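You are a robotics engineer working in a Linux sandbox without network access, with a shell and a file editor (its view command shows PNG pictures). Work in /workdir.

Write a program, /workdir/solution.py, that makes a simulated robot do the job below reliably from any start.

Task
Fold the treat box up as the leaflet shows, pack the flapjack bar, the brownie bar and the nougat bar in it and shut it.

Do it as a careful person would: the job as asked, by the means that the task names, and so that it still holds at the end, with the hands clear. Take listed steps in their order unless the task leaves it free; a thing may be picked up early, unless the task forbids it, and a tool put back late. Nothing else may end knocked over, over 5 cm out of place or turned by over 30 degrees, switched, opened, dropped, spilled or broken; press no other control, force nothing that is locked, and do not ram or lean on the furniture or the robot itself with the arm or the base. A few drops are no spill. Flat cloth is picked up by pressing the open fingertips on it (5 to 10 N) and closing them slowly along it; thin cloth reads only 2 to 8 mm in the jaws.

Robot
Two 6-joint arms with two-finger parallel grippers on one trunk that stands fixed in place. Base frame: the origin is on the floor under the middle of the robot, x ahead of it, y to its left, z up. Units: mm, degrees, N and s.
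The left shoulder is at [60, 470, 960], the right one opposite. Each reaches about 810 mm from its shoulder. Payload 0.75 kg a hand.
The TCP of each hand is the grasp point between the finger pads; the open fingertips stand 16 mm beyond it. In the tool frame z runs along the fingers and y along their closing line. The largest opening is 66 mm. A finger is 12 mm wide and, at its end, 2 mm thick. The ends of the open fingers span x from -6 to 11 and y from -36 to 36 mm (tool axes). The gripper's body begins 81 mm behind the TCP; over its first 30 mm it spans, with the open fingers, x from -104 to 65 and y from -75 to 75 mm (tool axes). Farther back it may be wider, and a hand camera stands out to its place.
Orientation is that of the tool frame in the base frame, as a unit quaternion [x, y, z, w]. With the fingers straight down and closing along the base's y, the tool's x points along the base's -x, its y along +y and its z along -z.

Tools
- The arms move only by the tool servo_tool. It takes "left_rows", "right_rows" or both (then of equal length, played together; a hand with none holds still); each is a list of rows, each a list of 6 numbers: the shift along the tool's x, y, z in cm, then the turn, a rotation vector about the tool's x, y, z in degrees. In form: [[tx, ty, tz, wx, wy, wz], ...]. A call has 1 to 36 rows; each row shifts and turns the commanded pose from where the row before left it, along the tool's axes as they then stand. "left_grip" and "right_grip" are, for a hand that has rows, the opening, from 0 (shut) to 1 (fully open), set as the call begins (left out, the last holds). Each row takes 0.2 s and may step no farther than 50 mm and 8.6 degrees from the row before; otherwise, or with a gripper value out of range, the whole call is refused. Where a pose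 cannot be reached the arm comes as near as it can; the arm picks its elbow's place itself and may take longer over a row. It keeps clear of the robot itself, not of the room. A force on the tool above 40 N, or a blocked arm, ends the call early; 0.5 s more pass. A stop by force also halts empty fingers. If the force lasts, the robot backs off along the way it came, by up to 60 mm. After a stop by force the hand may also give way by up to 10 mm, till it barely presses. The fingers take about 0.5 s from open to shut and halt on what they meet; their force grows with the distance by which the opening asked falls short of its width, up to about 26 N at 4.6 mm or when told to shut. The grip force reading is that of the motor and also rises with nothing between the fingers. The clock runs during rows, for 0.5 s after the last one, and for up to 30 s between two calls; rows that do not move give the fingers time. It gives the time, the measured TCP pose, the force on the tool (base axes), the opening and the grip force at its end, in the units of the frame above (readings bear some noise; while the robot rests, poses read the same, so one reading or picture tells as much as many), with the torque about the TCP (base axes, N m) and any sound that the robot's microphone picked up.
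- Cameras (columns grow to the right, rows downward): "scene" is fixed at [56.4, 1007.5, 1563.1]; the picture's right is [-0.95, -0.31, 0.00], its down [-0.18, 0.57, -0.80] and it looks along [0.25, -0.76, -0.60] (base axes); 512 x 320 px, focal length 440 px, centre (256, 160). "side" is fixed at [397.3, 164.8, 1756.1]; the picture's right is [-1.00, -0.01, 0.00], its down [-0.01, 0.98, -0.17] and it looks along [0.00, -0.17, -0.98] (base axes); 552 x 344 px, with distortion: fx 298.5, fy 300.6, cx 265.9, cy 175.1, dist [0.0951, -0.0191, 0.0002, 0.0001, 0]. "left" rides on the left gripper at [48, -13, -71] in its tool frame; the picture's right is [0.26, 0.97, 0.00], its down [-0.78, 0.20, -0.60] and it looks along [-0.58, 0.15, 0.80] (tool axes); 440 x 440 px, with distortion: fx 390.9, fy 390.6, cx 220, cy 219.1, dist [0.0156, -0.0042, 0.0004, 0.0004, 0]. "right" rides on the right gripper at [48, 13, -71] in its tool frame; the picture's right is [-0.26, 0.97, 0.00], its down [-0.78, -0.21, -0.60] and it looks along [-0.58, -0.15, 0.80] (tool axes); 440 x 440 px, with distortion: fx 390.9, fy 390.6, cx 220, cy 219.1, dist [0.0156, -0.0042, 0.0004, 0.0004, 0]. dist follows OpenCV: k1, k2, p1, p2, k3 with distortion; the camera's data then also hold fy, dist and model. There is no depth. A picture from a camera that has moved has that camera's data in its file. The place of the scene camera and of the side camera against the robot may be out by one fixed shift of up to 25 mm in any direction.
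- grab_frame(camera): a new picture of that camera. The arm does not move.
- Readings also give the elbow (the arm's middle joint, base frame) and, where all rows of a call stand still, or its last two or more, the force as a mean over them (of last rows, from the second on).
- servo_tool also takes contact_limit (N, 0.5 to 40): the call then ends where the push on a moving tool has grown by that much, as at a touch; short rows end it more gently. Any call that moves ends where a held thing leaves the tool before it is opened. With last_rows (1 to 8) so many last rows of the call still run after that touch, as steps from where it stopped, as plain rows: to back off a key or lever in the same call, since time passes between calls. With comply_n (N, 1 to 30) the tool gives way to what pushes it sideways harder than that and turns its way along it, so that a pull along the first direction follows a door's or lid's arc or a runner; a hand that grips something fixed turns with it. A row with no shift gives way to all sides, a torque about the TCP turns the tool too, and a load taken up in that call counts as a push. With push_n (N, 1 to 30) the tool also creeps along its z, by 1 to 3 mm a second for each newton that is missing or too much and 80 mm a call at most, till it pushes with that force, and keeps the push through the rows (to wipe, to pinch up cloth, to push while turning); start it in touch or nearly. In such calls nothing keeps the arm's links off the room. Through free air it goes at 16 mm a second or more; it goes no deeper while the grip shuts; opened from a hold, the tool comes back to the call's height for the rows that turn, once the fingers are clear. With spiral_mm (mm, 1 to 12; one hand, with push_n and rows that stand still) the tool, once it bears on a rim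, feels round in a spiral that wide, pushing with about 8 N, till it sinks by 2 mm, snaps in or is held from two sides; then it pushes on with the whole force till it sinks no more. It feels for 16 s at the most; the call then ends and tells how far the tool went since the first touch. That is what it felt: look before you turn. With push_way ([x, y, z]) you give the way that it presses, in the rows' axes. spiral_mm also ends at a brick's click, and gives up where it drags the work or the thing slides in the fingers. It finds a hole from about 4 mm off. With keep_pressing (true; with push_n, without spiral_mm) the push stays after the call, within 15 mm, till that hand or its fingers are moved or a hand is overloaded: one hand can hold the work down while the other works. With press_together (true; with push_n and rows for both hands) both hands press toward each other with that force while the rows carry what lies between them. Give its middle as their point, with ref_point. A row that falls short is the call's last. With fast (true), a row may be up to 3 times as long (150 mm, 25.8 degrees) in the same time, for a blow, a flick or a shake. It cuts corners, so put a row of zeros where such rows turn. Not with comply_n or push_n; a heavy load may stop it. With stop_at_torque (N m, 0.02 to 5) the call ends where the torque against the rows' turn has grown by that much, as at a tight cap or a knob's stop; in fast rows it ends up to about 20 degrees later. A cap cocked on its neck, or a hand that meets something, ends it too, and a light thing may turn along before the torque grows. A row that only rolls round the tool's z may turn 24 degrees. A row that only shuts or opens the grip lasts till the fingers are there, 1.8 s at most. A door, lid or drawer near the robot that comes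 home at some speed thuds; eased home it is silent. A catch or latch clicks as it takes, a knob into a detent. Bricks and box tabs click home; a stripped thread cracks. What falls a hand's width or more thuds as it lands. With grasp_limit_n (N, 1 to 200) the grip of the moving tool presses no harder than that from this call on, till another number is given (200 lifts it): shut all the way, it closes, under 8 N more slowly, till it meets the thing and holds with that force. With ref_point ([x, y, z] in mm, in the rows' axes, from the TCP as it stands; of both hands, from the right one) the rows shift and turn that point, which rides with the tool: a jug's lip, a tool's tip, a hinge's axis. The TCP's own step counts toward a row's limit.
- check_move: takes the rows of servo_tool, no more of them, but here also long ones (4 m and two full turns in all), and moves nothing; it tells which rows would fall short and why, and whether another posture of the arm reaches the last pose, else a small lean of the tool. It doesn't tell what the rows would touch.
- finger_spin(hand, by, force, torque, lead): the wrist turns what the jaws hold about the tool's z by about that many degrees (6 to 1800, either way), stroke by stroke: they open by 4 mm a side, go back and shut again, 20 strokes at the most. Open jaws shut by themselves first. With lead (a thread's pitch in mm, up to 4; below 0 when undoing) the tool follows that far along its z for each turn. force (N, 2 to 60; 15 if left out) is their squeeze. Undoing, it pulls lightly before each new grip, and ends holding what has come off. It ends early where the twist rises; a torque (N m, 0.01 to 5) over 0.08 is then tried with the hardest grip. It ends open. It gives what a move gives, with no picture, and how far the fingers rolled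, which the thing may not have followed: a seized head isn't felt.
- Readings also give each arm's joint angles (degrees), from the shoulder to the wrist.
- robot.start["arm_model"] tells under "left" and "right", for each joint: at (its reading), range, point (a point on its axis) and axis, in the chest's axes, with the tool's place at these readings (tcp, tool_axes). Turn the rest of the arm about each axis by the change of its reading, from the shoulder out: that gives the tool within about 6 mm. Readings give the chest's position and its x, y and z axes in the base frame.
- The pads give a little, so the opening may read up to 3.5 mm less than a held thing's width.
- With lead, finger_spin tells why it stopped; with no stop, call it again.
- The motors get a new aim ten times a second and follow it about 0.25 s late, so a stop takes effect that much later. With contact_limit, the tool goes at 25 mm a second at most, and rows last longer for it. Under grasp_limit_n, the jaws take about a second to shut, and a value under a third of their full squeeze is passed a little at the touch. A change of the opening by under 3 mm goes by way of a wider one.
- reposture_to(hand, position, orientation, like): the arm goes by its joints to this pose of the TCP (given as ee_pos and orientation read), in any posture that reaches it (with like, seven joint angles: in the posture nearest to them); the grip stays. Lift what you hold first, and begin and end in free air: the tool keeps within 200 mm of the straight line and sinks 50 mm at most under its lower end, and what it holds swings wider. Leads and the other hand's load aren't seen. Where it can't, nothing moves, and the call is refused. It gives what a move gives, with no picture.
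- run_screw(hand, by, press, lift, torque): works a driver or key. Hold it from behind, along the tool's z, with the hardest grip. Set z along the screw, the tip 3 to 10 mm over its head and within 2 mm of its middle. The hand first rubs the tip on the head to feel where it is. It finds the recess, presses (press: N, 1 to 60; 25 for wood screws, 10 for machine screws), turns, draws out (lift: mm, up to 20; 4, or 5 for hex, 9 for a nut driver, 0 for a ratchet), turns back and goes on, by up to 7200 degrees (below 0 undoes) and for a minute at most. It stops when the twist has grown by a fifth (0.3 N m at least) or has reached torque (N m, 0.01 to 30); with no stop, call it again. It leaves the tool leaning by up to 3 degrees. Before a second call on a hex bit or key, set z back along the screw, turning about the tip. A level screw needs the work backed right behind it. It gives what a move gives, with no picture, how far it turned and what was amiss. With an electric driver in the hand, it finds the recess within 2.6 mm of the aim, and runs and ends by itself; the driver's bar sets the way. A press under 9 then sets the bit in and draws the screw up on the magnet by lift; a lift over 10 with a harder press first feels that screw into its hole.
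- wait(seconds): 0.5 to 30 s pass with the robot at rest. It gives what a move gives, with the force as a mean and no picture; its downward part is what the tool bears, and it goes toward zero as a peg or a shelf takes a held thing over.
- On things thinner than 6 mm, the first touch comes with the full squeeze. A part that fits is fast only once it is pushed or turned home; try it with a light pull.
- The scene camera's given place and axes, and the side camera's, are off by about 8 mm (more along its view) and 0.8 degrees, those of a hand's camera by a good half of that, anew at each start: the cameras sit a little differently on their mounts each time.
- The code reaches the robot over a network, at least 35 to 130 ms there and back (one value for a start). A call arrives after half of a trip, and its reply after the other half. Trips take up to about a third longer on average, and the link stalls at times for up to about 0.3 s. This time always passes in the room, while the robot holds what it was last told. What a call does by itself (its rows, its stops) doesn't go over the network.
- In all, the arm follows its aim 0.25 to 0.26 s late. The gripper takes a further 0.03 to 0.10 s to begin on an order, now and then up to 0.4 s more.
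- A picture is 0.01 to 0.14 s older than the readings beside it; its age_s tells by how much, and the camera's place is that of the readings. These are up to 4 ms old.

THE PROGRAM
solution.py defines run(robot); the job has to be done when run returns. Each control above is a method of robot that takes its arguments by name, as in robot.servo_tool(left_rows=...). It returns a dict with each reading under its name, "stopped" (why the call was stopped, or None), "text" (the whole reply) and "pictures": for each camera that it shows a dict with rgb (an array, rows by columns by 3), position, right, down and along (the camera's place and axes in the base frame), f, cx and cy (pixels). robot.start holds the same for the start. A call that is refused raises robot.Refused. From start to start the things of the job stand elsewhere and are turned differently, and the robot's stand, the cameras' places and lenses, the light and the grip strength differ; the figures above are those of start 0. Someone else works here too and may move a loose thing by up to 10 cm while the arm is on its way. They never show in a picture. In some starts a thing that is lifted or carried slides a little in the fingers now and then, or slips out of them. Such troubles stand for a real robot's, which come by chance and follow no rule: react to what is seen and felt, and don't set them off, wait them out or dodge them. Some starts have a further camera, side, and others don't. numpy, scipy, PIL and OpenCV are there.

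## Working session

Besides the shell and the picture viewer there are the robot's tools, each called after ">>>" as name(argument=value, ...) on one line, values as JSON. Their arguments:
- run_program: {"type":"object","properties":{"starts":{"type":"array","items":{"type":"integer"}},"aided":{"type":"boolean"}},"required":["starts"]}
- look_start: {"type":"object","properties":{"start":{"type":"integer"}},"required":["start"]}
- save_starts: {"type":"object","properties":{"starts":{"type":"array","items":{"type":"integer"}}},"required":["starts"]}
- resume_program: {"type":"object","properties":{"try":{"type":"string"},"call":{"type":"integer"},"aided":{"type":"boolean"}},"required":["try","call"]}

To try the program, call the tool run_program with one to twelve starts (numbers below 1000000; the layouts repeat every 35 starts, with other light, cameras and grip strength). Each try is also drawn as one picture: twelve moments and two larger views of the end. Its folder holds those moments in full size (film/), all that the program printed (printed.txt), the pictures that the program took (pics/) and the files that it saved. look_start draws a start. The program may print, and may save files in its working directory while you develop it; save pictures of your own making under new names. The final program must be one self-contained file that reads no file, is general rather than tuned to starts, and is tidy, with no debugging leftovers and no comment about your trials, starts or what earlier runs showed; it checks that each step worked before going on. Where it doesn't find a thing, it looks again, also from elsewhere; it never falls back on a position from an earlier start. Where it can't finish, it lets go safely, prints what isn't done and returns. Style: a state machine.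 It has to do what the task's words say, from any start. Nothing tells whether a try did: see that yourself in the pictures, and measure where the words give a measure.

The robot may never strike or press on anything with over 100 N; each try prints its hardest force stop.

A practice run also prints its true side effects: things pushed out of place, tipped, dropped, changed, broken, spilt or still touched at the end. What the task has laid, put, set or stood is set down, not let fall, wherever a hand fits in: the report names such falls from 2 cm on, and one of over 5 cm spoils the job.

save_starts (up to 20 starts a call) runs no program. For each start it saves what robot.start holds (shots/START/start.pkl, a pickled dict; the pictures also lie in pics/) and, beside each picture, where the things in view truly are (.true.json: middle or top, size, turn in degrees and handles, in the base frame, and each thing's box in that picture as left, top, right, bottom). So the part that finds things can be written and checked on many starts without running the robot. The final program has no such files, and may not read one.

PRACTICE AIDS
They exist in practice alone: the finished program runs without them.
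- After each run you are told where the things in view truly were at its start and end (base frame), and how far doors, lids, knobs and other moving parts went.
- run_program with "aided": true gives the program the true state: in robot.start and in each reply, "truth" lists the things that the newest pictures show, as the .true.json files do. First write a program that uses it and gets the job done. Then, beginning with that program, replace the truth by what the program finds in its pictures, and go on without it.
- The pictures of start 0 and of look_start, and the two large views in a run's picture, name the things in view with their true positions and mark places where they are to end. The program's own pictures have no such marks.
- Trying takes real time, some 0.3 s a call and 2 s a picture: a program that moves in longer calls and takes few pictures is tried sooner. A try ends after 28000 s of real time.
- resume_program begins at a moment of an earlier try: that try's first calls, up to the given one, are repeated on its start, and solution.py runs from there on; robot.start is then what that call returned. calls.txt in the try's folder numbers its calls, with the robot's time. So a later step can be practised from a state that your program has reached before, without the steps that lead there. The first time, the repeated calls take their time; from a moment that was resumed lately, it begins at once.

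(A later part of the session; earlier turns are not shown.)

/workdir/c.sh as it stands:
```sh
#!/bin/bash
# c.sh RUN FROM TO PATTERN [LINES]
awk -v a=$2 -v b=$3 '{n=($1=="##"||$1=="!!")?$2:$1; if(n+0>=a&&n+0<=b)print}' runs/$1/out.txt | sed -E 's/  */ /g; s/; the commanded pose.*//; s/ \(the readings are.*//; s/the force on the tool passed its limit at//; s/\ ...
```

```bash
cd /workdir && cat src/rig.py src/fold.py src/dev2.py
```

```text
from boxmodel import *

# ---------------------------------------------------------------- moving

CRUISE = TABLE + 95.0       # height of the fingertips on the way from place to place
NOTHING = np.zeros((0, 4))


def lifted(T, by):
    return frame([0, 0, by]) @ T


def as_balls(points, radius=2.0):
    return np.c_[points, np.full(len(points), radius)]


def swept(arm, poses):
    """The room that an arm takes up in a run of poses."""
    return np.concatenate([arm_balls(arm, arm.joints_for(T)) for T in poses]) + [0, 0, 0, 8]


class Rig:
    """Both arms, and what they have to keep clear of."""

    def __init__(self, robot, box, bars):
        self.robot, self.box, self.bars = robot, box, bars
        self.left, self.right = self.arms = [Arm(name, robot.start) for name in ('left', 'right')]
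        self.leaflet = np.zeros((0, 3))     # points on the leaflet's face
        self.clutter = np.zeros((0, 3))     # points over things that are no part of the job
        self.clicks, self.slipped = 0, False

    def things(self, but=None):
        """Points on all that lies on the table beside the box."""
        return np.concatenate([self.leaflet, self.clutter] + [bar.points for bar in self.bars if bar.place is not None and bar is not but])

    def other(self, arm):
        return self.right if arm is self.left else self.left

    def take(self, reply):
        for arm in self.arms:
            arm.read(reply)
        self.slipped = 'held thing' in (reply['stopped'] or '')
        self.clicks += sum(line.count('click') for line in reply['text'].splitlines() if line.startswith('heard'))

    def wait(self, seconds):
        before = [arm.pose for arm in self.arms]
        self.take(self.robot.wait(seconds=float(seconds)))
        for arm, pose in zip(self.arms, before):
            if gap_between(pose, arm.pose)[0] > 5:
                arm.restart(0.4)

    def play(self, runs, **options):
        """Take each arm through its run of poses and forces, a row each. Tells whether there was no stop."""
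        for arm, run in runs.items():
            if any(gap_between(arm.chain(arm.joints_for(T, nearest=True))[0], T)[0] > 15 for T, _ in run):
                raise Trouble('the %s arm cannot reach %s' % (arm.name, np.round(run[-1][0][:3, 3])))
        rows = {arm: [row for T, force in run for row in arm.rows_to(T, force)] for arm, run in runs.items()}
        count = max(map(len, rows.values()))
        for i in range(0, count, 36):
            reply = self.robot.servo_tool(**options, **{
                arm.name + '_rows': (rows[arm] + [[0.0] * 6] * count)[i:min(i + 36, count)] for arm in runs})
            self.take(reply)
            if reply['stopped']:
                for arm in self.arms:
                    arm.restart()
                return False
        return True

    def move(self, arm, *targets, step=25.0, turn=7.0, force=NO_FORCE, still=0, gap=None, **options):
        """Go in straight lines through the targets, the push of the fingertips changing to the force given."""
        poses, last = [], arm.goal
        for T in targets:
            far, angle = gap_between(last, T)
            parts = int(max(far / step, angle / turn) - 1e-6) + 1
            poses += [blend(last, T, (i + 1) / parts) for i in range(parts)]
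            last = T
        change = np.asarray(force, float) - arm.force
        ramp = int(np.linalg.norm(change) / 8) + 1
        poses += [last] * (max(ramp - len(poses), 0) + still)
        if gap is not None:
            options[arm.name + '_grip'] = float(np.clip(gap / FULL_GAP, 0, 1))
        return self.play({arm: [(T, arm.force + change * min(1, (i + 1) / ramp)) for i, T in enumerate(poses)]}, **options)

    def work(self, arm, *targets, **options):
        """A move that goes on where card slides in the jaws. Such a stop also ends the other hand's push."""
        other = self.other(arm)
        pose, force = other.goal, other.force
        for _ in range(3):
            if self.move(arm, *targets, **options):
                return True
            if not self.slipped or (force.any() and not self.move(other, pose, force=force)):
                break
            targets = targets[-1:]
        return False

    def settle(self, arm, within=0.8):
        """In free air: work off what the tool lacks of its goal."""
        for _ in range(3):
            if not within < arm.lack < 10:
                return
            arm.trim = arm.trim + 0.8 * (apply(arm.goal, TIP) - apply(arm.pose, TIP))
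            self.move(arm)

    def room(self, arm, q, obstacles):
        """How far the hand and forearm keep from the table, the stand and some obstacles (balls)."""
        balls = arm_balls(arm, q)
        gaps = np.c_[balls[:, 2] - TABLE - CARD, np.hypot(np.maximum(balls[:, 0] - 200, 0), np.maximum(balls[:, 2] - 835, 0)),
                     cdist(balls[:, :3], obstacles[:, :3]) - obstacles[:, 3]]
        return (gaps.min(1) - balls[:, 3]).min()

    def strain(self, arm, poses, obstacles=NOTHING):
        """How near a run of poses comes to the arm's limits and to obstacles: 0 is easy, inf is impossible."""
        worst, last, obstacles = 0.0, None, np.r_[as_balls(self.things(), 8), obstacles]
        for T in poses:
            q = arm.joints_for(T)
            if q is None or (last is not None and np.abs(q - last).max() > 140):
                return np.inf
            margins = [(67 - q[1]) / 8, (q[2] - 22) / 15, (q[4] - 10) / 20, (122 - q[4]) / 10,
                       (150 - abs(q[3])) / 40, (170 - abs(q[5])) / 25]
            if min(margins) >= 0:
                margins.append(self.room(arm, q, obstacles) / 15)
            if min(margins) < 0:
                return np.inf
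            worst, last = max(worst, (np.maximum(1 - np.array(margins), 0) ** 2).sum()), q
        return worst

    def easiest(self, arm, ways, obstacles=NOTHING):
        """Of some ways (cost, poses), the poses of the one that suits the arm best."""
        best, least = None, np.inf
        for cost, poses in sorted(ways, key=lambda way: way[0]):
            if cost >= least:
                break
            cost += self.strain(arm, [lifted(poses[0], max(CRUISE - poses[0][2, 3] + 15, 0)), *poses], obstacles)
            if cost < least:
                best, least = poses, cost
        if best is None:
            raise Trouble('the %s arm finds no posture for its move' % arm.name)
        return best

    def aloft(self, poses):
        """The poses, lifted so that the hand is over whatever stands near it."""
        card, raised = self.box.raised_points(), []
        for T in poses:
            hand = apply(T, [TIP, [0, 0, -60], [0, 0, -130]])
            near = cdist(card[:, :2], hand[:, :2]).min(1) < 95
            raised.append(lifted(T, max(card[near, 2].max(initial=CRUISE - 35) + 35 - hand[0, 2], 0)))
        return raised

    def travel(self, arm, T, gap=None):
        """Go up, across by the joints and down to T."""
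        arm.trim = np.zeros(3)
        ends = self.aloft([arm.goal, T])
        begin, end = [arm.joints_for(X, nearest=True) for X in ends]
        parts = int(np.max(np.abs(end - begin) / [4, 5, 5, 7, 7, 7])) + 1
        way = self.aloft([arm.chain(q)[0] for q in np.linspace(begin, end, parts + 1)])
        way = [arm.chain(arm.joints_for(X, nearest=True))[0] for X in way]
        if gap_between(arm.goal, way[0])[0] > 20:
            self.move(arm, way[0])
            self.expect(arm)
        if not self.move(arm, *way, T, step=45, turn=8, gap=gap):
            raise Trouble('the %s arm met something on its way' % arm.name)
        if not self.expect(arm):
            self.move(arm, way[-1], T)

    def expect(self, arm):
        good = arm.learn()
        good or self.note('UNEXPECTED %s %s' % (arm.q - arm.goal_q, arm.q), arm)
        return good

    def park(self, *arms):
        for arm in arms:
            rest = arm.chain(np.array([-12 * np.sign(arm.shoulder[1]), 5, 85, 0, 75, 0]))[0]
            if gap_between(arm.goal, rest)[0] > 30:
                self.travel(arm, rest, FULL_GAP)

    def withdraw(self):
        """Let go of whatever is held or pressed, and get both hands clear."""
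        for arm in self.arms:
            try:
                if apply(arm.pose, TIP)[2] < CRUISE + 100:
                    self.move(arm, gap=arm.gap + 10, grasp_limit_n=200, still=2)
                    self.move(arm, arm.chain(arm.joints_for(arm.goal @ frame([0, 0, -40]), nearest=True))[0], step=10)
                self.park(arm)
            except (Trouble, self.robot.Refused) as trouble:
                print('While getting clear: %s.' % trouble)
from eyes import *

# ---------------------------------------------------------------- folding a crease with one hand

LEVEL = -2.5                # the lean with one fingertip on the card and the other on the table
MOST_LEAN = 50.0
FLAT = 6.0
SLIDING = 40.0              # a panel this steep to the closing line slides along the finger
SET_TIME = 5.0


def springs_back_to(angle):
    return 0.62 * (angle - 8.7)


class Crease:
    """A hand astride a crease that lies on the table.

    One fingertip (the anchor) presses on the card beside the crease. The other takes the panel
    along as the hand leans over the anchor and closes.
    """

    def __init__(self, arm, hinge, length, along, side, tilts, most_lean=MOST_LEAN):
        self.arm, self.length, self.side, self.tilts, self.along, self.most_lean = arm, length, side, tilts, along, most_lean
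        self.hinge = hinge @ frame([0, along, 0])

    def pose(self, anchor, lean, gap, height=0.0):
        tilt = np.interp(lean, [10, self.most_lean], self.tilts)
        R = rot_y(lean) @ rot_x(tilt) @ hand_axes([0, 0, -1], [self.side, 0, 0])
        return self.hinge @ tip_pose([anchor, 0, CARD / 2 + height], R, self.side, gap)

    def anchor_now(self):
        return apply(inverse(self.hinge) @ self.arm.pose, TIP + [0, self.side * self.arm.gap / 2, 0])

    def lean_now(self):
        across = self.side * (inverse(self.hinge) @ self.arm.pose)[:3, 1]
        return np.degrees(np.arctan2(-across[2], across[0]))

    def seen_from_anchor(self, anchor, lean, angle):
        """For points on the panel's outer face: how far across the jaws and how far up the fingers they lie."""
        face = np.c_[-np.linspace(0, self.length, 50), np.zeros(50), np.full(50, -CARD / 2)] @ rot_y(angle).T
        local = (face - [anchor, 0, CARD / 2 + 2.5 * np.sin(np.radians(max(lean, 0)))]) @ rot_y(lean)
        return -local[:, 0], local[:, 2]

    def gap_for(self, anchor, lean, angle):
        across, depth = self.seen_from_anchor(anchor, lean, angle)
        return (across - 0.096 * depth)[depth >= min(0, depth.max())].max()

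    def lean_for(self, anchor, angle, depth):
        """The lean at which the panel's edge lies so far up the fingers."""
        across, height = [v[-1] for v in self.seen_from_anchor(anchor, 0, angle)]
        return np.degrees(np.arccos(np.clip(depth / np.hypot(across, height), -1, 1)) - np.arctan2(across, height))


def choose_crease(rig, hinge, length, spots, anchor, leans, obstacles=NOTHING):
    """The arm, the spot along the hinge and the tilt of the hand that suit best."""
    tilts = (0, 10, -10, 20, -20, 30, -30)
    options = sorted(product(tilts, tilts, spots, rig.arms, (1, -1)), key=lambda o: o[0] ** 2 + (o[1] - o[0]) ** 2)
    best, least = None, np.inf
    for first, last, along, arm, side in options:
        cost = (first ** 2 + (last - first) ** 2) / 600
        if cost >= least:
            break
        crease = Crease(arm, hinge, length, along, side, (first, last), leans[-1])
        poses = [crease.pose(anchor, lean, 60 - 0.8 * lean) for lean in leans]
        cost += rig.strain(arm, [lifted(poses[0], CRUISE - TABLE)] + poses, obstacles)
        if cost < least:
            cost += abs(arm.joints_for(poses[0])[5]) / 2000 + abs(along) / 2000
        if cost < least:
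            best, least = crease, cost
    if best is None:
        raise Trouble('no hand can get astride the crease')
    return best


def plan_stroke(crease, angle, top):
    """Where the anchor goes, and the stages (panel's angle, lean, gap) of a stroke."""
    anchor = min(FULL_GAP - 4.5 - crease.length * np.cos(np.radians(min(angle, 90))), 38)
    least = LEVEL if angle < FLAT else 0.0
    depth = min(crease.seen_from_anchor(anchor, least, angle)[1][-1], max(crease.length - 0.7 * anchor - 5, 10))
    lean = least if angle < SLIDING else np.clip(crease.lean_for(anchor, angle, depth + 3), 0, angle - SLIDING)
    while lean > 1 and crease.gap_for(anchor, lean, angle) > FULL_GAP - 5:
        lean -= 1
    stages = [(angle, lean, crease.gap_for(anchor, lean, angle))]
    if angle < SLIDING:
        depth = crease.seen_from_anchor(anchor, lean, angle)[1][-1]
        while lean < (32 if least < 0 else crease.most_lean - 3) and angle < min(top - 17, 100):
            angle += 4.0
            lean = max(lean, crease.lean_for(anchor, angle, depth))
            stages.append((angle, lean, crease.gap_for(anchor, lean, angle)))
    else:
        for angle in np.linspace(angle, top, int((top - angle) / 11) + 2)[1:]:
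            most = min(lean + 16, crease.most_lean, max(angle - SLIDING - 15, lean))
            lean = np.clip(crease.lean_for(anchor, angle, depth), lean, most)
            stages.append((angle, lean, crease.gap_for(anchor, lean, angle)))
    return anchor, stages


def fold_stroke(rig, crease, angle, top):
    """Fold a panel on from the angle it has, and hold it there so that the crease sets.

    A low panel's edge is wedged against the finger, so a light squeeze takes it along as far as the hand
    leans. A steep one slides along the finger and follows the closing jaws up to the top.
    Tells whether the stroke ran to its end.
    """
    arm = crease.arm
    anchor, stages = plan_stroke(crease, angle, top)
    _, lean, snug = stages[0]
    wide = min(snug + 9, FULL_GAP)
    begin = crease.pose(anchor - 1, lean, wide)
    rig.travel(arm, begin @ frame([0, 0, -12 - crease.length * np.sin(np.radians(min(angle, 90)))]), wide)
    rig.settle(arm)
    going = rig.move(arm, begin, step=10) and rig.move(arm, crease.pose(anchor, lean, wide), force=crease.hinge[:3, :3] @ (3, 0, -24))
    rig.note(('stage', crease, angle, lean, wide), arm)
    going = going and rig.move(arm, force=arm.firm) and rig.move(arm, force=arm.firm)
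    passed = stages[:1]
    rig.note(('stage', crease, angle, lean, wide), arm)
    if angle < SLIDING:
        shut = stages[-1][2] - 10
        going = going and rig.move(arm, crease.pose(anchor, lean, snug - 1), force=arm.force, gap=shut, grasp_limit_n=9, still=4)
        rig.note('shut %.1f lean %.1f' % (snug, crease.lean_now()), arm)
        easing = [(angle, lean + by, snug) for by in (0, 0, 0.3, 0.7, 1.4)]
        poses = [crease.pose(anchor, lean, gap - 2) for _, lean, gap in easing + stages[1:]]
        half, push = len(easing) + len(stages) // 2, arm.firm
        for part, share in ((poses[:half], 1.0), (poses[half:], 0.8)):
            going = going and rig.move(arm, arm.goal, *part, force=share * push, turn=4, gap=shut,
                                       grasp_limit_n=np.interp(angle, (FLAT, 20), (13, 9)))
        passed = stages[::-5][::-1]
    else:
        for reached, lean, gap in stages[1:]:
            if going:
                going = rig.work(arm, crease.pose(anchor, lean, gap), force=arm.firm, gap=gap, turn=4, grasp_limit_n=200)
                passed.append((reached, lean, gap))
                rig.note(('stage', crease, reached, lean, gap), arm)
    rig.note('top %.0f %.0f %.1f' % passed[-1], arm)
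    if going:
        rig.wait(SET_TIME)
        rig.note('held', arm)
        rig.move(arm, force=(0, 0, -8))
    for reached, lean, gap in passed[-2::-1 - (angle >= SLIDING)] or passed:
        gap = min(gap + 8, FULL_GAP)
        rig.move(arm, crease.pose(anchor, lean, gap), force=(0, 0, -5), gap=gap, turn=7, grasp_limit_n=200)
        if reached < springs_back_to(passed[-1][0]):
            break
    rig.move(arm, arm.goal, arm.goal @ frame([0, 0, -50]))
    rig.note('released', arm)
    return going
"dev harness: logging, truth, checkpoints"
import pickle,copy,time,traceback,os
from rig import *
np.set_printoptions(suppress=True,linewidth=200,precision=1)
SH={'left side':'L','right side':'R','left front ear':'LF','right front ear':'RF','left back ear':'LB','right back ear':'RB','front wall':'F','wall top':'T','inner wall':'I','back wall':'B','lid':'lid','left lid wing':'LW','right lid wing':'RW','lid flap':'flap'}
class Spy:
    def __init__(s,robot):
        s.robot=robot; s.start=robot.start; s.Refused=robot.Refused; s.n=0; s.T={}; s.f=open('out.txt','w'); s.last=s.start; s.upd(s.start)
    def upd(s,r):
        s.seen={t['name']:t for t in r.get('truth',[])}; s.T.update(s.seen)
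    def p(s,*a): print(*a,file=s.f,flush=True)
    def __getattr__(s,name):
        f=getattr(s.robot,name)
        def g(**k):
            r=f(**k); s.n+=1; s.upd(r)
            if name!='grab_frame':
                s.last=r
                extra=[l for l in r['text'].split('\n') if not l.startswith(('left_','right_','left joints allow','right joints allow','chest','clock','stops so'))]
                extra=[l for l in extra if name!='wait' or 'stop' in l or 'back' in l or 'ound' in l or 'click' in l]
                if extra: s.p('   !!',s.n,extra)
            return r
        return g
    def state(s,names=None):
        t=s.seen.get('treat box')
        return ('%s %d%s '%([int(v) for v in t['centre'][:2]],t['yaw'],' tilt%s'%t['tilt'] if t['tilt'] else '') if t else '')+' '.join('%s=%.0f'%(v,s.seen['treat box '+k]['now']) for k,v in SH.items() if 'treat box '+k in s.seen and (abs(s.seen['treat box '+k]['now'])>1.5 if names is None else k in names))
WATCH={'crease_front':['wall top','inner wall'],'close_front':['front wall','wall top','inner wall','left side','right side','left front ear','right front ear'],'fold_lid_edges':['left lid wing','right lid wing','lid flap'],'fold_back':['back wall','lid','lid flap'],'shut_box':['back wall','lid','lid flap','left lid wing','right lid wing'],'survey':[],'find_bars':[],'clear_table':[],'pack_bars':[]}
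def note(rig,tag,arm=None):
    s=rig.robot
    if isinstance(tag,tuple):
        kind=tag[0]
        if kind=='state':
            job=tag[1]; rig.watch=WATCH.get(job.state); rig.robot=None; pickle.dump(job,open('job%d.pkl'%s.n,'wb')); rig.robot=s
            s.p('##',s.n,job.state,'t=%d'%s.last['clock'],'real %d'%(time.time()-s.t0))
            if job.state in s.until: raise Stop()
            return
        if kind=='picture': return s.grab_frame(camera='scene') and None
        if kind=='look':
            _,job,hand,ps,b,shown,due=tag; t=true_box(rig,None) if s.T else b
            record(rig,job.loose,ps,[job.eyes.casts[n] for n in (hand.name,'scene')],before=job.box,truth=t)
            return s.p(s.n,'LOOK',np.int32(b.place),b.place-t.place,' '.join('%s=%d/%d'%(SH[k],round(t.angles[k]),round(b.angles[k])) for k in SH if abs(b.angles[k]-t.angles[k])>5 and 'treat box '+k in s.seen or any(k in g for g in job.loose)),'%.2f'%(shown/due))
        if kind=='calibrated':
            if s.T: rig.G=gauge(s,rig.box)
            return
        if kind=='bar':
            b=tag[1]; t=s.seen.get(b.name); o=''
            if t:
                c=apply(rig.G,t['centre']); o='err %s z %.0f tilt %s'%(np.r_[b.place[:2]-c[:2],wrap(2*(b.place[2]-t['yaw']-np.degrees(np.arctan2(rig.G[1,0],rig.G[0,0]))))/2],t['centre'][2],t['tilt'])
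            tag='BAR %s %s %s %s %s'%(b.name[0],tag[2],np.int32(b.place),o,np.round(b.report,2).tolist() if tag[2] in('aim','unseen','located','moved') else '')
        if kind=='stage':
            if not getattr(rig,'detail',1): return
            tag='stage %.0f lean %.0f gap %.0f anchor %s'%(*tag[2:],tag[1].anchor_now())
    s.p(s.n,tag,*(['e',apply(arm.pose,TIP)-apply(arm.goal,TIP),'g %.1f/%.0f'%(arm.gap,arm.squeeze),'F',np.round(s.last[arm.name+'_ft_force']).astype(int)] if arm else []),s.state(getattr(rig,'watch',None)))
class Stop(Exception): pass
def drive(robot,resume=None,until=(),prep=None):
    import job as J,glob
    spy=Spy(robot); spy.until=until; spy.t0=time.time()
    if resume:
        j=pickle.load(open(glob.glob('/workdir/runs/%s/job%d.pkl'%resume)[0],'rb')); j.rig.robot=spy; spy.n=resume[1]; j.__dict__.setdefault('full_strokes',Counter()); j.rig.__dict__.setdefault('clicks',0)
    else: j=J.Job(spy)
    if prep: prep(j)
    try: j.run()
    except Stop: pass
    except Exception: spy.p('CRASH',traceback.format_exc()[-900:])
    spy.p('## END',spy.n,j.state,'real %d cpu %d'%(time.time()-spy.t0,time.process_time()))
Rig.note=note
def truth_box(spy,box,cam='side'):
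    from scipy.optimize import least_squares
    if cam:
        spy.grab_frame(camera=cam)
    for k in SH:
        if 'treat box '+k in spy.T: box.angles[k]=spy.T['treat box '+k]['now']
    t=spy.T['treat box']; x0=np.array([*t['centre'][:2],t['yaw']])
    def res(x):
        box.place=x; F=panel_frames(box.pose,box.angles)
        return np.concatenate([(x-x0)*(1 if 'treat box' in spy.seen else .01)]+[apply(F[k],(PANELS[k].outline.min(0)+PANELS[k].outline.max(0))/2)[:2]-spy.seen['treat box '+k]['centre'][:2] for k in SH if 'treat box '+k in spy.seen])
    box.place=least_squares(res,x0,loss='cauchy').x
def save(rig,*things):
    r=rig.robot; rig.robot=None; pickle.dump((rig,things),open('state%d.pkl'%r.n,'wb')); rig.robot=r; r.p('## checkpoint',r.n)
def load(spy,run,n):
    rig,things=pickle.load(open('/workdir/runs/%s/state%d.pkl'%(run,n),'rb')); rig.robot=spy; spy.n=n; return (rig,*things)
CAL={27:([-8.25,2.32,-1.28,1.26,-.4,.22,-3.65,-2.28,-2.0],[4.61,-2.75,-1.19,-.36,-.18,-.02,1.74,.9,1.7]),4:([-6.03,-1.29,-1.7,.92,-.24,-.1,-2.32,-1.01,-1.9],[-2.84,.27,-.04,.84,.24,-.2,-2.62,-.82,.2])}

def recentre(rig,box,place,drag):
    truth_box(rig.robot,box); d=box.place-place
    if np.hypot(*d[:2])>14 or abs(d[2])>5: drag(rig,box,place); truth_box(rig.robot,box)

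def gauge(spy,box):
    "remember the transform from truth to the calibrated frame"
    t=Box(); truth_box(spy,t); return box.pose@inverse(t.pose)
def true_box(rig,cam='side'):
    t=Box(); truth_box(rig.robot,t,cam); T=rig.G@t.pose
    t.place=np.r_[T[:2,3],np.degrees(np.arctan2(T[1,0],T[0,0]))]; return t
def record(rig,tag,pictures,casts,**more):
    pickle.dump(dict(tag=tag,pics=[({**p.data,'rgb':np.uint8(p.data['rgb'])},p.camera,c) for p,c in zip(pictures,casts)],**more),open('look%d.pkl'%rig.robot.n,'wb'))
def revive(spy,run,n,now=None):
    rig,*things=load(spy,run,n)
    if now:
        spy.n=now
        for a in rig.arms: a.read(spy.start); a.restart()
    return (rig,*things)
def which(robot,*cases):
    "pick the checkpoint whose clock matches"
    import re
    def t(c): return int(re.search(r'## %d \w+ t=(\d+)'%c[1],open('/workdir/runs/%s/out.txt'%c[0]).read()).group(1))
    return min(cases,key=lambda c:abs(t(c)+.5-robot.start['clock']))
```

```bash
cd /workdir && ./c.sh 068_start22 340 420 . 90
```

```text
340 LOOK [411 70 3] [0.2 -0.2 -0.1] R=85/86 RF=89/88 RB=89/89 0.92
## 340 square_sides t=726 real 490
340 == left side left 30 1 (0, -10) [411, 66] 3 L=72 R=85 LF=84 RF=89 LB=90 RB=89
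343 stage 75 lean 18 gap 66 anchor [37.8 2.4 0.8] e [0.7 2.5 -1.9] g 63.8/0 F [-7 5 22] [411, 66] 3 L=72 R=85 LF=84 RF=89 LB=90 RB=89
345 stage 75 lean 18 gap 66 anchor [37.9 2. 0.9] e [0.8 2.2 -1.8] g 63.8/0 F [-7 4 25] [411, 66] 3 L=72 R=85 LF=84 RF=89 LB=90 RB=89
346 stage 85 lean 30 gap 59 anchor [37.6 2.1 1.6] e [0.5 2. -2.4] g 56.2/0 F [-11 10 28] [410, 66] 3 L=88 R=85 LF=84 RF=89 LB=90 RB=89
347 stage 95 lean 36 gap 54 anchor [39.4 0.1 1.8] e [0.5 0.4 -1.7] g 55.0/5 F [-14 9 27] [413, 65] 3 L=92 R=85 LF=84 RF=89 LB=90 RB=89
347 top 95 36 53.7 e [0.5 0.4 -1.7] g 55.0/5 F [-14 9 27] [413, 65] 3 L=92 R=85 LF=84 RF=89 LB=90 RB=89
348 held e [1.5 0.1 -1.8] g 55.0/5 F [-10 7 26] [413, 64] 3 L=92 R=85 LF=84 RF=89 LB=90 RB=89
351 released e [1.3 -0.4 -1.4] g 65.9/0 F [-2 1 -4] [414, 65] 3 L=80 R=85 LF=84 RF=89 LB=90 RB=89
355 LOOK [415 69 3] [0.5 -0.4 0.1] L=80/81 LF=84/88 LB=90/89 0.90
## 355 square_sides t=754 real 508
## 355 close_front t=754 real 508
360 stage 66 e [-3.7 -2.3 -0.6] g 65.9/0 F [-2 -4 13] [415, 65] 3 L=80 R=85 LF=84 RF=89 F=0 T=0 I=-0
361 stage 66 e [-4.5 0.4 -0.5] g 65.9/0 F [-10 -22 10] [415, 65] 3 L=80 R=85 LF=84 RF=89 F=0 T=0 I=-0
362 stage 66 e [-2.6 3.3 -3.6] g 66.1/0 F [1 -14 -6] [416, 67] 4 L=80 R=85 LF=84 RF=89 F=3 T=4 I=3
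363 stage 66 e [-2.3 2.4 -2. ] g 65.9/0 F [-1 -16 -1] [416, 67] 4 L=80 R=85 LF=84 RF=89 F=5 T=9 I=9
364 stage 66 e [-2.2 0.7 -4.6] g 65.9/1 F [0 -12 -2] [416, 67] 4 L=80 R=85 LF=84 RF=89 F=8 T=12 I=11
365 stage 66 e [-1.1 -5.2 -7.5] g 65.9/0 F [-8 -19 4] [416, 68] 4 L=80 R=85 LF=84 RF=89 F=11 T=15 I=14
366 stage 66 e [-0.7 -8.3 -9.3] g 65.9/0 F [-10 -17 5] [416, 68] 4 L=80 R=85 LF=84 RF=89 F=7 T=30 I=15
369 prised e [-9.5 19. 1.8] g 0.0/26 F [2 1 2] [416, 68] 4 L=80 R=85 LF=84 RF=89 F=0 T=18 I=-0
370 stage 0 e [-7. 20.1 3.2] g 0.0/26 F [-4 -3 5] [416, 68] 4 L=80 R=85 LF=84 RF=89 F=-0 T=9 I=-3
371 stage 0 e [-13.2 26.4 5.1] g 0.0/26 F [-6 -4 3] [416, 68] 4 L=80 R=85 LF=84 RF=89 F=-0 T=14 I=-2
372 stage 0 e [-15.6 30.9 8.6] g 0.0/26 F [-1 -1 -5] [416, 68] 4 L=80 R=85 LF=84 RF=89 F=-0 T=14 I=-2
373 stage 0 e [-17.3 28.5 8.1] g 0.0/26 F [0 0 -4] [416, 68] 4 L=80 R=85 LF=84 RF=89 F=-0 T=14 I=-2
374 stage 0 e [-13.5 24.1 6.3] g 0.0/26 F [-1 -2 -3] [416, 68] 4 L=80 R=85 LF=84 RF=89 F=-0 T=14 I=-2
375 stage 0 e [-13.5 25.8 9.1] g 0.0/26 F [-6 -6 3] [416, 67] 4 L=80 R=85 LF=84 RF=89 F=-0 T=14 I=-2
376 stage 0 e [-15. 26. 9.1] g 0.0/26 F [7 6 -4] [416, 67] 4 L=80 R=85 LF=84 RF=89 F=-0 T=14 I=-2
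377 stage 0 e [-15.6 23.2 7.9] g 0.0/26 F [0 1 -4] [416, 67] 4 L=80 R=85 LF=84 RF=89 F=-0 T=14 I=-2
378 stage 54 e [-16.3 24.6 6.1] g 53.9/0 F [1 2 3] [416, 67] 4 L=80 R=85 LF=84 RF=89 F=-0 T=14 I=-2
379 stage 54 e [-15.4 22.5 6.2] g 53.9/0 F [-5 -6 3] [416, 67] 4 L=80 R=85 LF=84 RF=89 F=-0 T=14 I=-2
380 stage 54 e [-14.7 22. 7.9] g 53.9/0 F [-5 -6 2] [416, 67] 4 L=80 R=85 LF=84 RF=89 F=-0 T=14 I=-2
381 stage 54 e [-21.8 24.2 4.9] g 53.9/0 F [-5 -7 3] [416, 67] 4 L=80 R=85 LF=84 RF=89 F=-0 T=14 I=-2
382 stage 54 e [-18.4 19.3 0.5] g 53.9/0 F [-6 -8 3] [416, 67] 4 L=80 R=85 LF=84 RF=89 F=-0 T=14 I=-2
383 pinched e [-14.6 21.2 3.2] g 14.9/0 F [-8 -12 2] [416, 67] 4 L=80 R=85 LF=84 RF=88 F=-0 T=14 I=-2
385 level e [-8.2 18.5 8. ] g 0.0/26 F [-8 -12 2] [416, 67] 4 L=80 R=85 LF=84 RF=88 F=-0 T=14 I=-2
388 front released e [-11.8 16.4 5.8] g 20.0/0 F [1 1 -4] [415, 68] 4 L=80 R=85 LF=84 RF=88 F=0 T=14 I=-2
392 LOOK [416 72 4] [0.6 -0.4 -0. ] L=80/81 R=85/86 F=0/2 T=14/7 I=-2/3 0.92
## 392 close_front t=820 real 553
399 stage 66 e [-4.5 0.3 -0.8] g 65.9/0 F [-4 -3 13] [416, 68] 4 L=80 R=85 LF=84 RF=88 F=0 T=14 I=-2
400 stage 66 e [-5.2 2.3 -0.3] g 66.1/0 F [-9 -23 11] [416, 69] 4 L=80 R=85 LF=84 RF=88 F=-0 T=14 I=-2
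401 stage 66 e [-8.7 22.4 11. ] g 65.9/0 F [3 -6 -1] [416, 69] 4 L=80 R=85 LF=84 RF=88 F=2 T=40 I=10
402 stage 66 e [-11.5 23.8 6.9] g 65.9/0 F [5 -2 -3] [416, 69] 4 L=80 R=85 LF=84 RF=88 F=9 T=39 I=10
403 stage 66 e [-14.8 21.1 0.8] g 65.9/0 F [0 -4 -5] [416, 69] 4 L=80 R=85 LF=84 RF=88 F=14 T=38 I=9
404 stage 66 e [-15. 12.3 -6. ] g 65.9/0 F [-7 -12 1] [416, 69] 4 L=80 R=85 LF=84 RF=88 F=16 T=38 I=9
405 stage 66 e [-11.7 5.1 -9.4] g 65.9/0 F [-8 -11 1] [416, 69] 4 L=80 R=85 LF=84 RF=88 F=18 T=39 I=9
408 prised e [0.1 -0.4 -0.9] g 0.0/25 F [2 0 3] [416, 69] 4 L=80 R=85 LF=84 RF=88 F=5 T=19 I=0
409 stage 0 e [0.3 1.6 -0.9] g 0.0/25 F [-5 -2 4] [416, 69] 4 L=80 R=85 LF=84 RF=88 F=5 T=19 I=0
410 stage 0 e [-3.9 6.5 1.1] g 0.0/25 F [-6 -5 3] [416, 69] 4 L=80 R=85 LF=84 RF=88 F=5 T=19 I=0
411 stage 0 e [-4. 8.3 4.1] g 0.0/25 F [-2 -5 -3] [416, 69] 4 L=80 R=85 LF=84 RF=88 F=8 T=29 I=5
412 stage 0 e [-3.6 6.8 4.1] g 0.0/25 F [-2 -4 -3] [416, 69] 4 L=80 R=85 LF=84 RF=88 F=12 T=34 I=7
413 stage 0 e [-2.6 3.3 2.8] g 0.0/25 F [-2 -6 -2] [416, 69] 4 L=80 R=85 LF=84 RF=88 F=12 T=43 I=11
414 stage 0 e [2.4 0.7 3.3] g 0.0/24 F [-6 -10 3] [416, 69] 4 L=80 R=85 LF=84 RF=88 F=15 T=58 I=10
415 stage 0 e [2.6 -0.2 1.4] g 0.0/24 F [7 1 -4] [416, 69] 4 L=80 R=85 LF=84 RF=88 F=24 T=59 I=9
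416 stage 0 e [2.8 0.2 2.8] g 0.0/25 F [0 -4 -3] [416, 69] 4 L=80 R=85 LF=84 RF=88 F=39 T=56 I=8
417 stage 54 e [0.5 4.5 6.7] g 53.8/0 F [2 0 7] [416, 69] 4 L=80 R=85 LF=84 RF=88 F=61 T=51 I=6
418 stage 54 e [0.2 2.3 3. ] g 53.6/0 F [-6 -8 4] [416, 69] 4 L=80 R=85 LF=86 RF=88 F=75 T=50 I=6
419 stage 54 e [0.8 0.6 1.8] g 53.4/0 F [-7 -10 5] [416, 69] 4 L=80 R=85 LF=98 RF=97 F=91 T=44 I=5
420 stage 54 e [3.6 -0.8 2.5] g 53.4/0 F [-5 -12 6] [416, 69] 4 L=82 R=84 LF=102 RF=111 F=92 T=57 I=12
```

```bash
cd /workdir && ./c.sh 068_start22 420 470 . 60; grep -n "^ *36[5-9]\b" runs/068_start22/calls.txt | cut -c1-260; grep -c . runs/068_start22/calls.txt; grep '!!' runs/068_start22/out.txt | cut -c1-250 | head -20
```

```text
420 stage 54 e [3.6 -0.8 2.5] g 53.4/0 F [-5 -12 6] [416, 69] 4 L=82 R=84 LF=102 RF=111 F=92 T=57 I=12
421 stage 54 e [4. 0.3 4.7] g 53.9/1 F [-6 -12 12] [416, 69] 4 L=83 R=84 LF=102 RF=108 F=92 T=55 I=34
422 pinched e [-2.5 9.1 2.8] g 28.2/5 F [-1 0 4] [416, 69] 4 L=86 R=87 LF=89 RF=89 F=88 T=60 I=90
424 level e [-0.8 0.6 0.8] g 8.6/18 F [-11 -15 3] [417, 70] 4 L=88 R=88 LF=90 RF=90 F=90 T=65 I=115
425 inward e [-0. -0.8 0.2] g 11.0/33 F [-11 -16 10] [417, 70] 4 L=88 R=88 LF=90 RF=90 F=90 T=66 I=114
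428 level e [-0.7 0. -1.7] g 8.2/33 F [9 12 -4] [417, 70] 4 L=88 R=88 LF=90 RF=90 F=90 T=64 I=116
429 inward e [-0.2 -0.8 -2.2] g 11.4/33 F [-12 -17 10] [417, 70] 4 L=88 R=88 LF=90 RF=90 F=91 T=65 I=114
432 level e [-0.4 0.3 -3.3] g 8.3/33 F [9 12 -5] [417, 70] 4 L=88 R=88 LF=90 RF=90 F=90 T=63 I=117
433 inward e [0.4 -1.3 -4.1] g 11.5/34 F [-10 -15 7] [417, 70] 4 L=88 R=88 LF=90 RF=90 F=90 T=64 I=116
436 level e [-0.4 0.3 -4.6] g 8.3/33 F [8 12 -7] [417, 70] 4 L=88 R=88 LF=90 RF=90 F=90 T=63 I=117
437 inward e [0.1 -1.2 -5.2] g 11.5/33 F [-10 -17 7] [417, 70] 4 L=88 R=88 LF=90 RF=90 F=91 T=64 I=116
440 level e [-1.5 0. -6.3] g 8.3/33 F [9 12 -3] [417, 70] 4 L=88 R=88 LF=90 RF=90 F=90 T=63 I=117
441 inward e [-0.4 -1.5 -6.8] g 12.0/33 F [-11 -18 7] [418, 70] 4 L=88 R=88 LF=90 RF=90 F=91 T=64 I=116
444 level e [-1.8 -0.2 -6.9] g 8.3/34 F [1 2 -2] [417, 69] 4 L=88 R=88 LF=90 RF=90 F=90 T=61 I=118
445 inward e [-1.1 -1.8 -7.4] g 11.8/34 F [-7 -10 4] [418, 69] 4 L=88 R=88 LF=90 RF=90 F=91 T=63 I=117
449 front released e [-0.2 2.5 0.7] g 29.1/0 F [1 3 -4] [417, 70] 4 L=80 R=85 LF=84 RF=89 F=52 T=37 I=70
453 LOOK [416 75 4] [-0.4 0.5 -0.1] L=80/81 R=85/86 F=52/51 T=37/42 I=70/61 0.91
## 453 close_front t=933 real 647
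463 dragged [407, 63] 1 L=79 LF=84 F=51 T=37 I=70
470 LOOK [407 67 1] [0.2 -0.1 -0. ] L=79/80 R=85/86 F=51/54 T=37/30 I=70/89 0.85
## 470 close_front t=979 real 681
365:365 771.3 s servo_tool
366:366 772.6 s servo_tool
367:367 778.2 s wait
368:368 779.8 s servo_tool
369:369 781.6 s servo_tool
589
   !! 176 ['stopped in row 1 (left hand): the held thing left the tool; the commanded pose is now the measured one']
   !! 240 ['stopped in row 1 (left hand): the held thing left the tool; the commanded pose is now the measured one']
```

```bash
cd /workdir && ./c.sh 068_start35 405 500 . 100
```

```text
407 LOOK [416 64 -1] [0.1 0.5 0.3] L=84/81 LF=85/77 LB=89/89 0.92
## 407 square_sides t=836 real 590
## 407 close_front t=836 real 590
416 dragged [406, 64] 0 LF=85 RF=86 F=0 T=0 I=-0
423 LOOK [401 67 0] [0.7 0.3 0.2] L=84/85 R=84/85 LF=85/78 F=0/-1 T=0/3 I=0/-2 0.95
## 423 close_front t=876 real 614
429 stage 66 e [-3.2 -2.7 -0.6] g 66.0/0 F [-7 -7 15] [406, 64] 0 L=84 R=84 LF=85 RF=86 F=0 T=0 I=-0
430 stage 66 e [-0.6 1. -0.3] g 66.1/0 F [-9 -23 13] [406, 64] 0 L=84 R=84 LF=85 RF=86 F=-0 T=0 I=-0
431 stage 66 e [0.5 4.3 -3.4] g 66.1/0 F [2 -10 -5] [407, 67] 0 L=84 R=84 LF=85 RF=86 F=3 T=3 I=3
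432 stage 66 e [0.4 3. -2.5] g 66.0/0 F [0 -13 -4] [407, 67] 0 L=84 R=84 LF=85 RF=86 F=6 T=8 I=8
433 stage 66 e [0.2 2.1 -2.6] g 66.0/0 F [0 -12 -3] [407, 67] 0 L=84 R=84 LF=85 RF=86 F=9 T=12 I=11
434 stage 66 e [-17.1 17.1 -3.3] g 66.0/0 F [-5 -7 1] [407, 67] 0 L=84 R=84 LF=85 RF=86 F=1 T=0 I=0
435 stage 66 e [-12.6 10.2 -5. ] g 66.0/0 F [-4 -8 1] [407, 67] 0 L=84 R=84 LF=85 RF=86 F=1 T=0 I=0
438 prised e [1.4 -1.8 -1.8] g 0.0/25 F [0 1 2] [407, 67] 0 L=84 R=84 LF=85 RF=86 F=1 T=0 I=0
439 stage 0 e [1.7 -1.4 -1.1] g 0.0/25 F [-3 -2 5] [407, 67] 0 L=84 R=84 LF=85 RF=86 F=1 T=0 I=0
440 stage 0 e [-3.8 6.3 1.2] g 0.0/25 F [-4 -4 3] [407, 67] 0 L=84 R=84 LF=85 RF=86 F=1 T=0 I=0
441 stage 0 e [-4.7 10.6 5.3] g 0.0/25 F [0 0 -5] [407, 67] 0 L=84 R=84 LF=85 RF=86 F=1 T=0 I=0
442 stage 0 e [-5.5 10.1 4. ] g 0.0/26 F [0 0 -4] [407, 67] 0 L=84 R=84 LF=85 RF=86 F=1 T=0 I=0
443 stage 0 e [-3.4 4.7 2. ] g 0.0/25 F [0 -1 -4] [407, 67] 0 L=84 R=84 LF=85 RF=86 F=1 T=0 I=0
444 stage 0 e [-3.6 7. 4. ] g 0.0/25 F [-3 -5 3] [407, 67] 0 L=84 R=84 LF=85 RF=86 F=1 T=0 I=0
445 stage 0 e [-4.5 7.8 4.1] g 0.0/25 F [6 6 -5] [407, 67] 0 L=84 R=84 LF=85 RF=86 F=1 T=0 I=0
446 stage 0 e [-3.8 6.3 2.6] g 0.0/25 F [1 0 -3] [407, 67] 0 L=84 R=84 LF=85 RF=86 F=1 T=0 I=0
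447 stage 54 e [-3.3 6.8 1.3] g 53.9/0 F [0 1 3] [407, 67] 0 L=84 R=84 LF=85 RF=86 F=1 T=0 I=0
448 stage 54 e [-2.7 3.8 0.9] g 53.9/0 F [-4 -5 2] [407, 67] 0 L=84 R=84 LF=85 RF=86 F=1 T=0 I=0
449 stage 54 e [-3.7 4.7 0.9] g 53.9/0 F [-4 -6 3] [407, 67] 0 L=84 R=84 LF=85 RF=86 F=1 T=0 I=0
450 stage 54 e [-8. 5.7 -1.2] g 53.9/0 F [-5 -6 3] [408, 67] 0 L=84 R=84 LF=85 RF=86 F=1 T=0 I=0
451 stage 54 e [-7.2 0.4 -6.7] g 53.9/0 F [-4 -6 3] [408, 67] 0 L=84 R=84 LF=85 RF=86 F=1 T=0 I=0
452 pinched e [-3. 2. -3.1] g 11.9/0 F [-2 -4 2] [408, 67] 0 L=84 R=84 LF=85 RF=86 F=1 T=0 I=0
454 level e [2.4 -0.8 1.2] g 0.0/26 F [-6 -10 1] [408, 67] 0 L=84 R=84 LF=85 RF=86 F=1 T=0 I=0
457 front released e [0.1 0.1 -2.7] g 20.0/0 F [0 0 -4] [407, 67] 0 L=84 R=84 LF=85 RF=86 F=1 T=0 I=0
461 LOOK [402 71 0] [0.7 -0.4 0. ] L=84/85 R=84/84 LF=85/78 F=1/1 T=0/4 I=0/-5 0.93
## 461 close_front t=950 real 667
468 stage 66 e [-5.1 -1.7 -0.4] g 66.0/0 F [-4 -4 12] [407, 67] 0 L=84 R=84 LF=85 RF=86 F=1 T=0 I=0
469 stage 66 e [-4.7 0.9 -0.6] g 66.1/0 F [-7 -21 10] [407, 67] 0 L=84 R=84 LF=85 RF=86 F=1 T=0 I=0
470 stage 66 e [-4. 3.1 -3.6] g 66.1/0 F [-1 -14 -4] [408, 69] 0 L=84 R=84 LF=85 RF=86 F=3 T=4 I=3
471 stage 66 e [-3.8 1.9 -4.2] g 66.0/0 F [-3 -14 -3] [408, 69] 0 L=84 R=84 LF=85 RF=86 F=4 T=9 I=8
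472 stage 66 e [-3.9 0.9 -4.6] g 66.0/0 F [-1 -11 -3] [408, 69] 0 L=84 R=84 LF=85 RF=86 F=8 T=12 I=11
473 stage 66 e [-3.9 -4.9 -6.9] g 66.0/0 F [-7 -17 3] [408, 69] 0 L=84 R=84 LF=85 RF=86 F=12 T=14 I=13
474 stage 66 e [-2.2 -7.8 -7.6] g 66.0/0 F [-7 -16 4] [408, 69] 0 L=84 R=84 LF=85 RF=86 F=11 T=25 I=15
477 prised e [-0.3 -2.2 -1.7] g 0.0/26 F [1 1 3] [408, 69] 0 L=84 R=84 LF=85 RF=86 F=-0 T=12 I=-0
478 stage 0 e [1.2 -1.9 -0.8] g 0.0/26 F [-3 -4 5] [408, 69] 0 L=84 R=84 LF=85 RF=86 F=-0 T=12 I=-0
479 stage 0 e [-4.1 0.3 -1. ] g 0.0/26 F [-7 -8 4] [408, 69] 0 L=84 R=84 LF=85 RF=86 F=-0 T=10 I=-1
480 stage 0 e [-3.2 -3.4 -2.8] g 0.0/26 F [-4 -10 -4] [408, 69] 0 L=84 R=84 LF=85 RF=86 F=-0 T=18 I=4
481 stage 0 e [-1.4 -4. 0.3] g 0.0/25 F [-5 -13 0] [409, 70] 0 L=84 R=84 LF=85 RF=86 F=-0 T=30 I=11
482 stage 0 e [1.2 -4.4 3.5] g 0.0/26 F [-4 -9 2] [410, 71] 1 L=84 R=84 LF=85 RF=86 F=-0 T=44 I=14
483 stage 0 e [4.1 -1. 6. ] g 0.0/26 F [-4 -9 4] [410, 71] 1 L=84 R=84 LF=85 RF=86 F=4 T=68 I=10
484 stage 0 e [3.6 -1.9 3.6] g 0.0/26 F [6 3 -3] [410, 71] 1 L=84 R=84 LF=85 RF=86 F=13 T=68 I=9
485 stage 0 e [3.5 -4.5 0.9] g 0.0/26 F [1 -3 -4] [410, 71] 1 L=84 R=84 LF=85 RF=86 F=18 T=74 I=9
486 stage 54 e [2.8 -0.4 4.6] g 54.0/0 F [2 -1 5] [410, 71] 1 L=84 R=84 LF=85 RF=86 F=31 T=81 I=9
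487 stage 54 e [2.1 -3.3 2. ] g 53.8/0 F [-4 -8 4] [410, 71] 1 L=84 R=84 LF=85 RF=86 F=43 T=84 I=9
488 stage 54 e [1.8 -1.2 3.5] g 53.9/0 F [-4 -7 3] [410, 71] 1 L=84 R=84 LF=85 RF=86 F=58 T=83 I=8
489 stage 54 e [0.7 -2.6 1. ] g 54.7/2 F [-5 -11 6] [410, 71] 1 L=84 R=84 LF=91 RF=92 F=76 T=81 I=7
490 stage 54 e [0.7 -0. 2.9] g 54.4/2 F [-2 -5 6] [410, 71] 1 L=88 R=88 LF=95 RF=97 F=80 T=88 I=10
491 pinched e [1. 14.2 14.4] g 38.0/8 F [0 -1 8] [410, 71] 1 L=87 R=92 LF=89 RF=96 F=85 T=62 I=68
494 front released e [-3.3 1.2 0.9] g 57.9/0 F [0 1 -4] [408, 69] 1 L=84 R=84 LF=86 RF=87 F=46 T=48 I=31
498 LOOK [403 73 0] [0.5 0.5 0. ] L=84/85 R=84/85 LF=86/78 F=46/50 T=48/24 I=31/44 0.86
## 498 close_front t=1022 real 724
```

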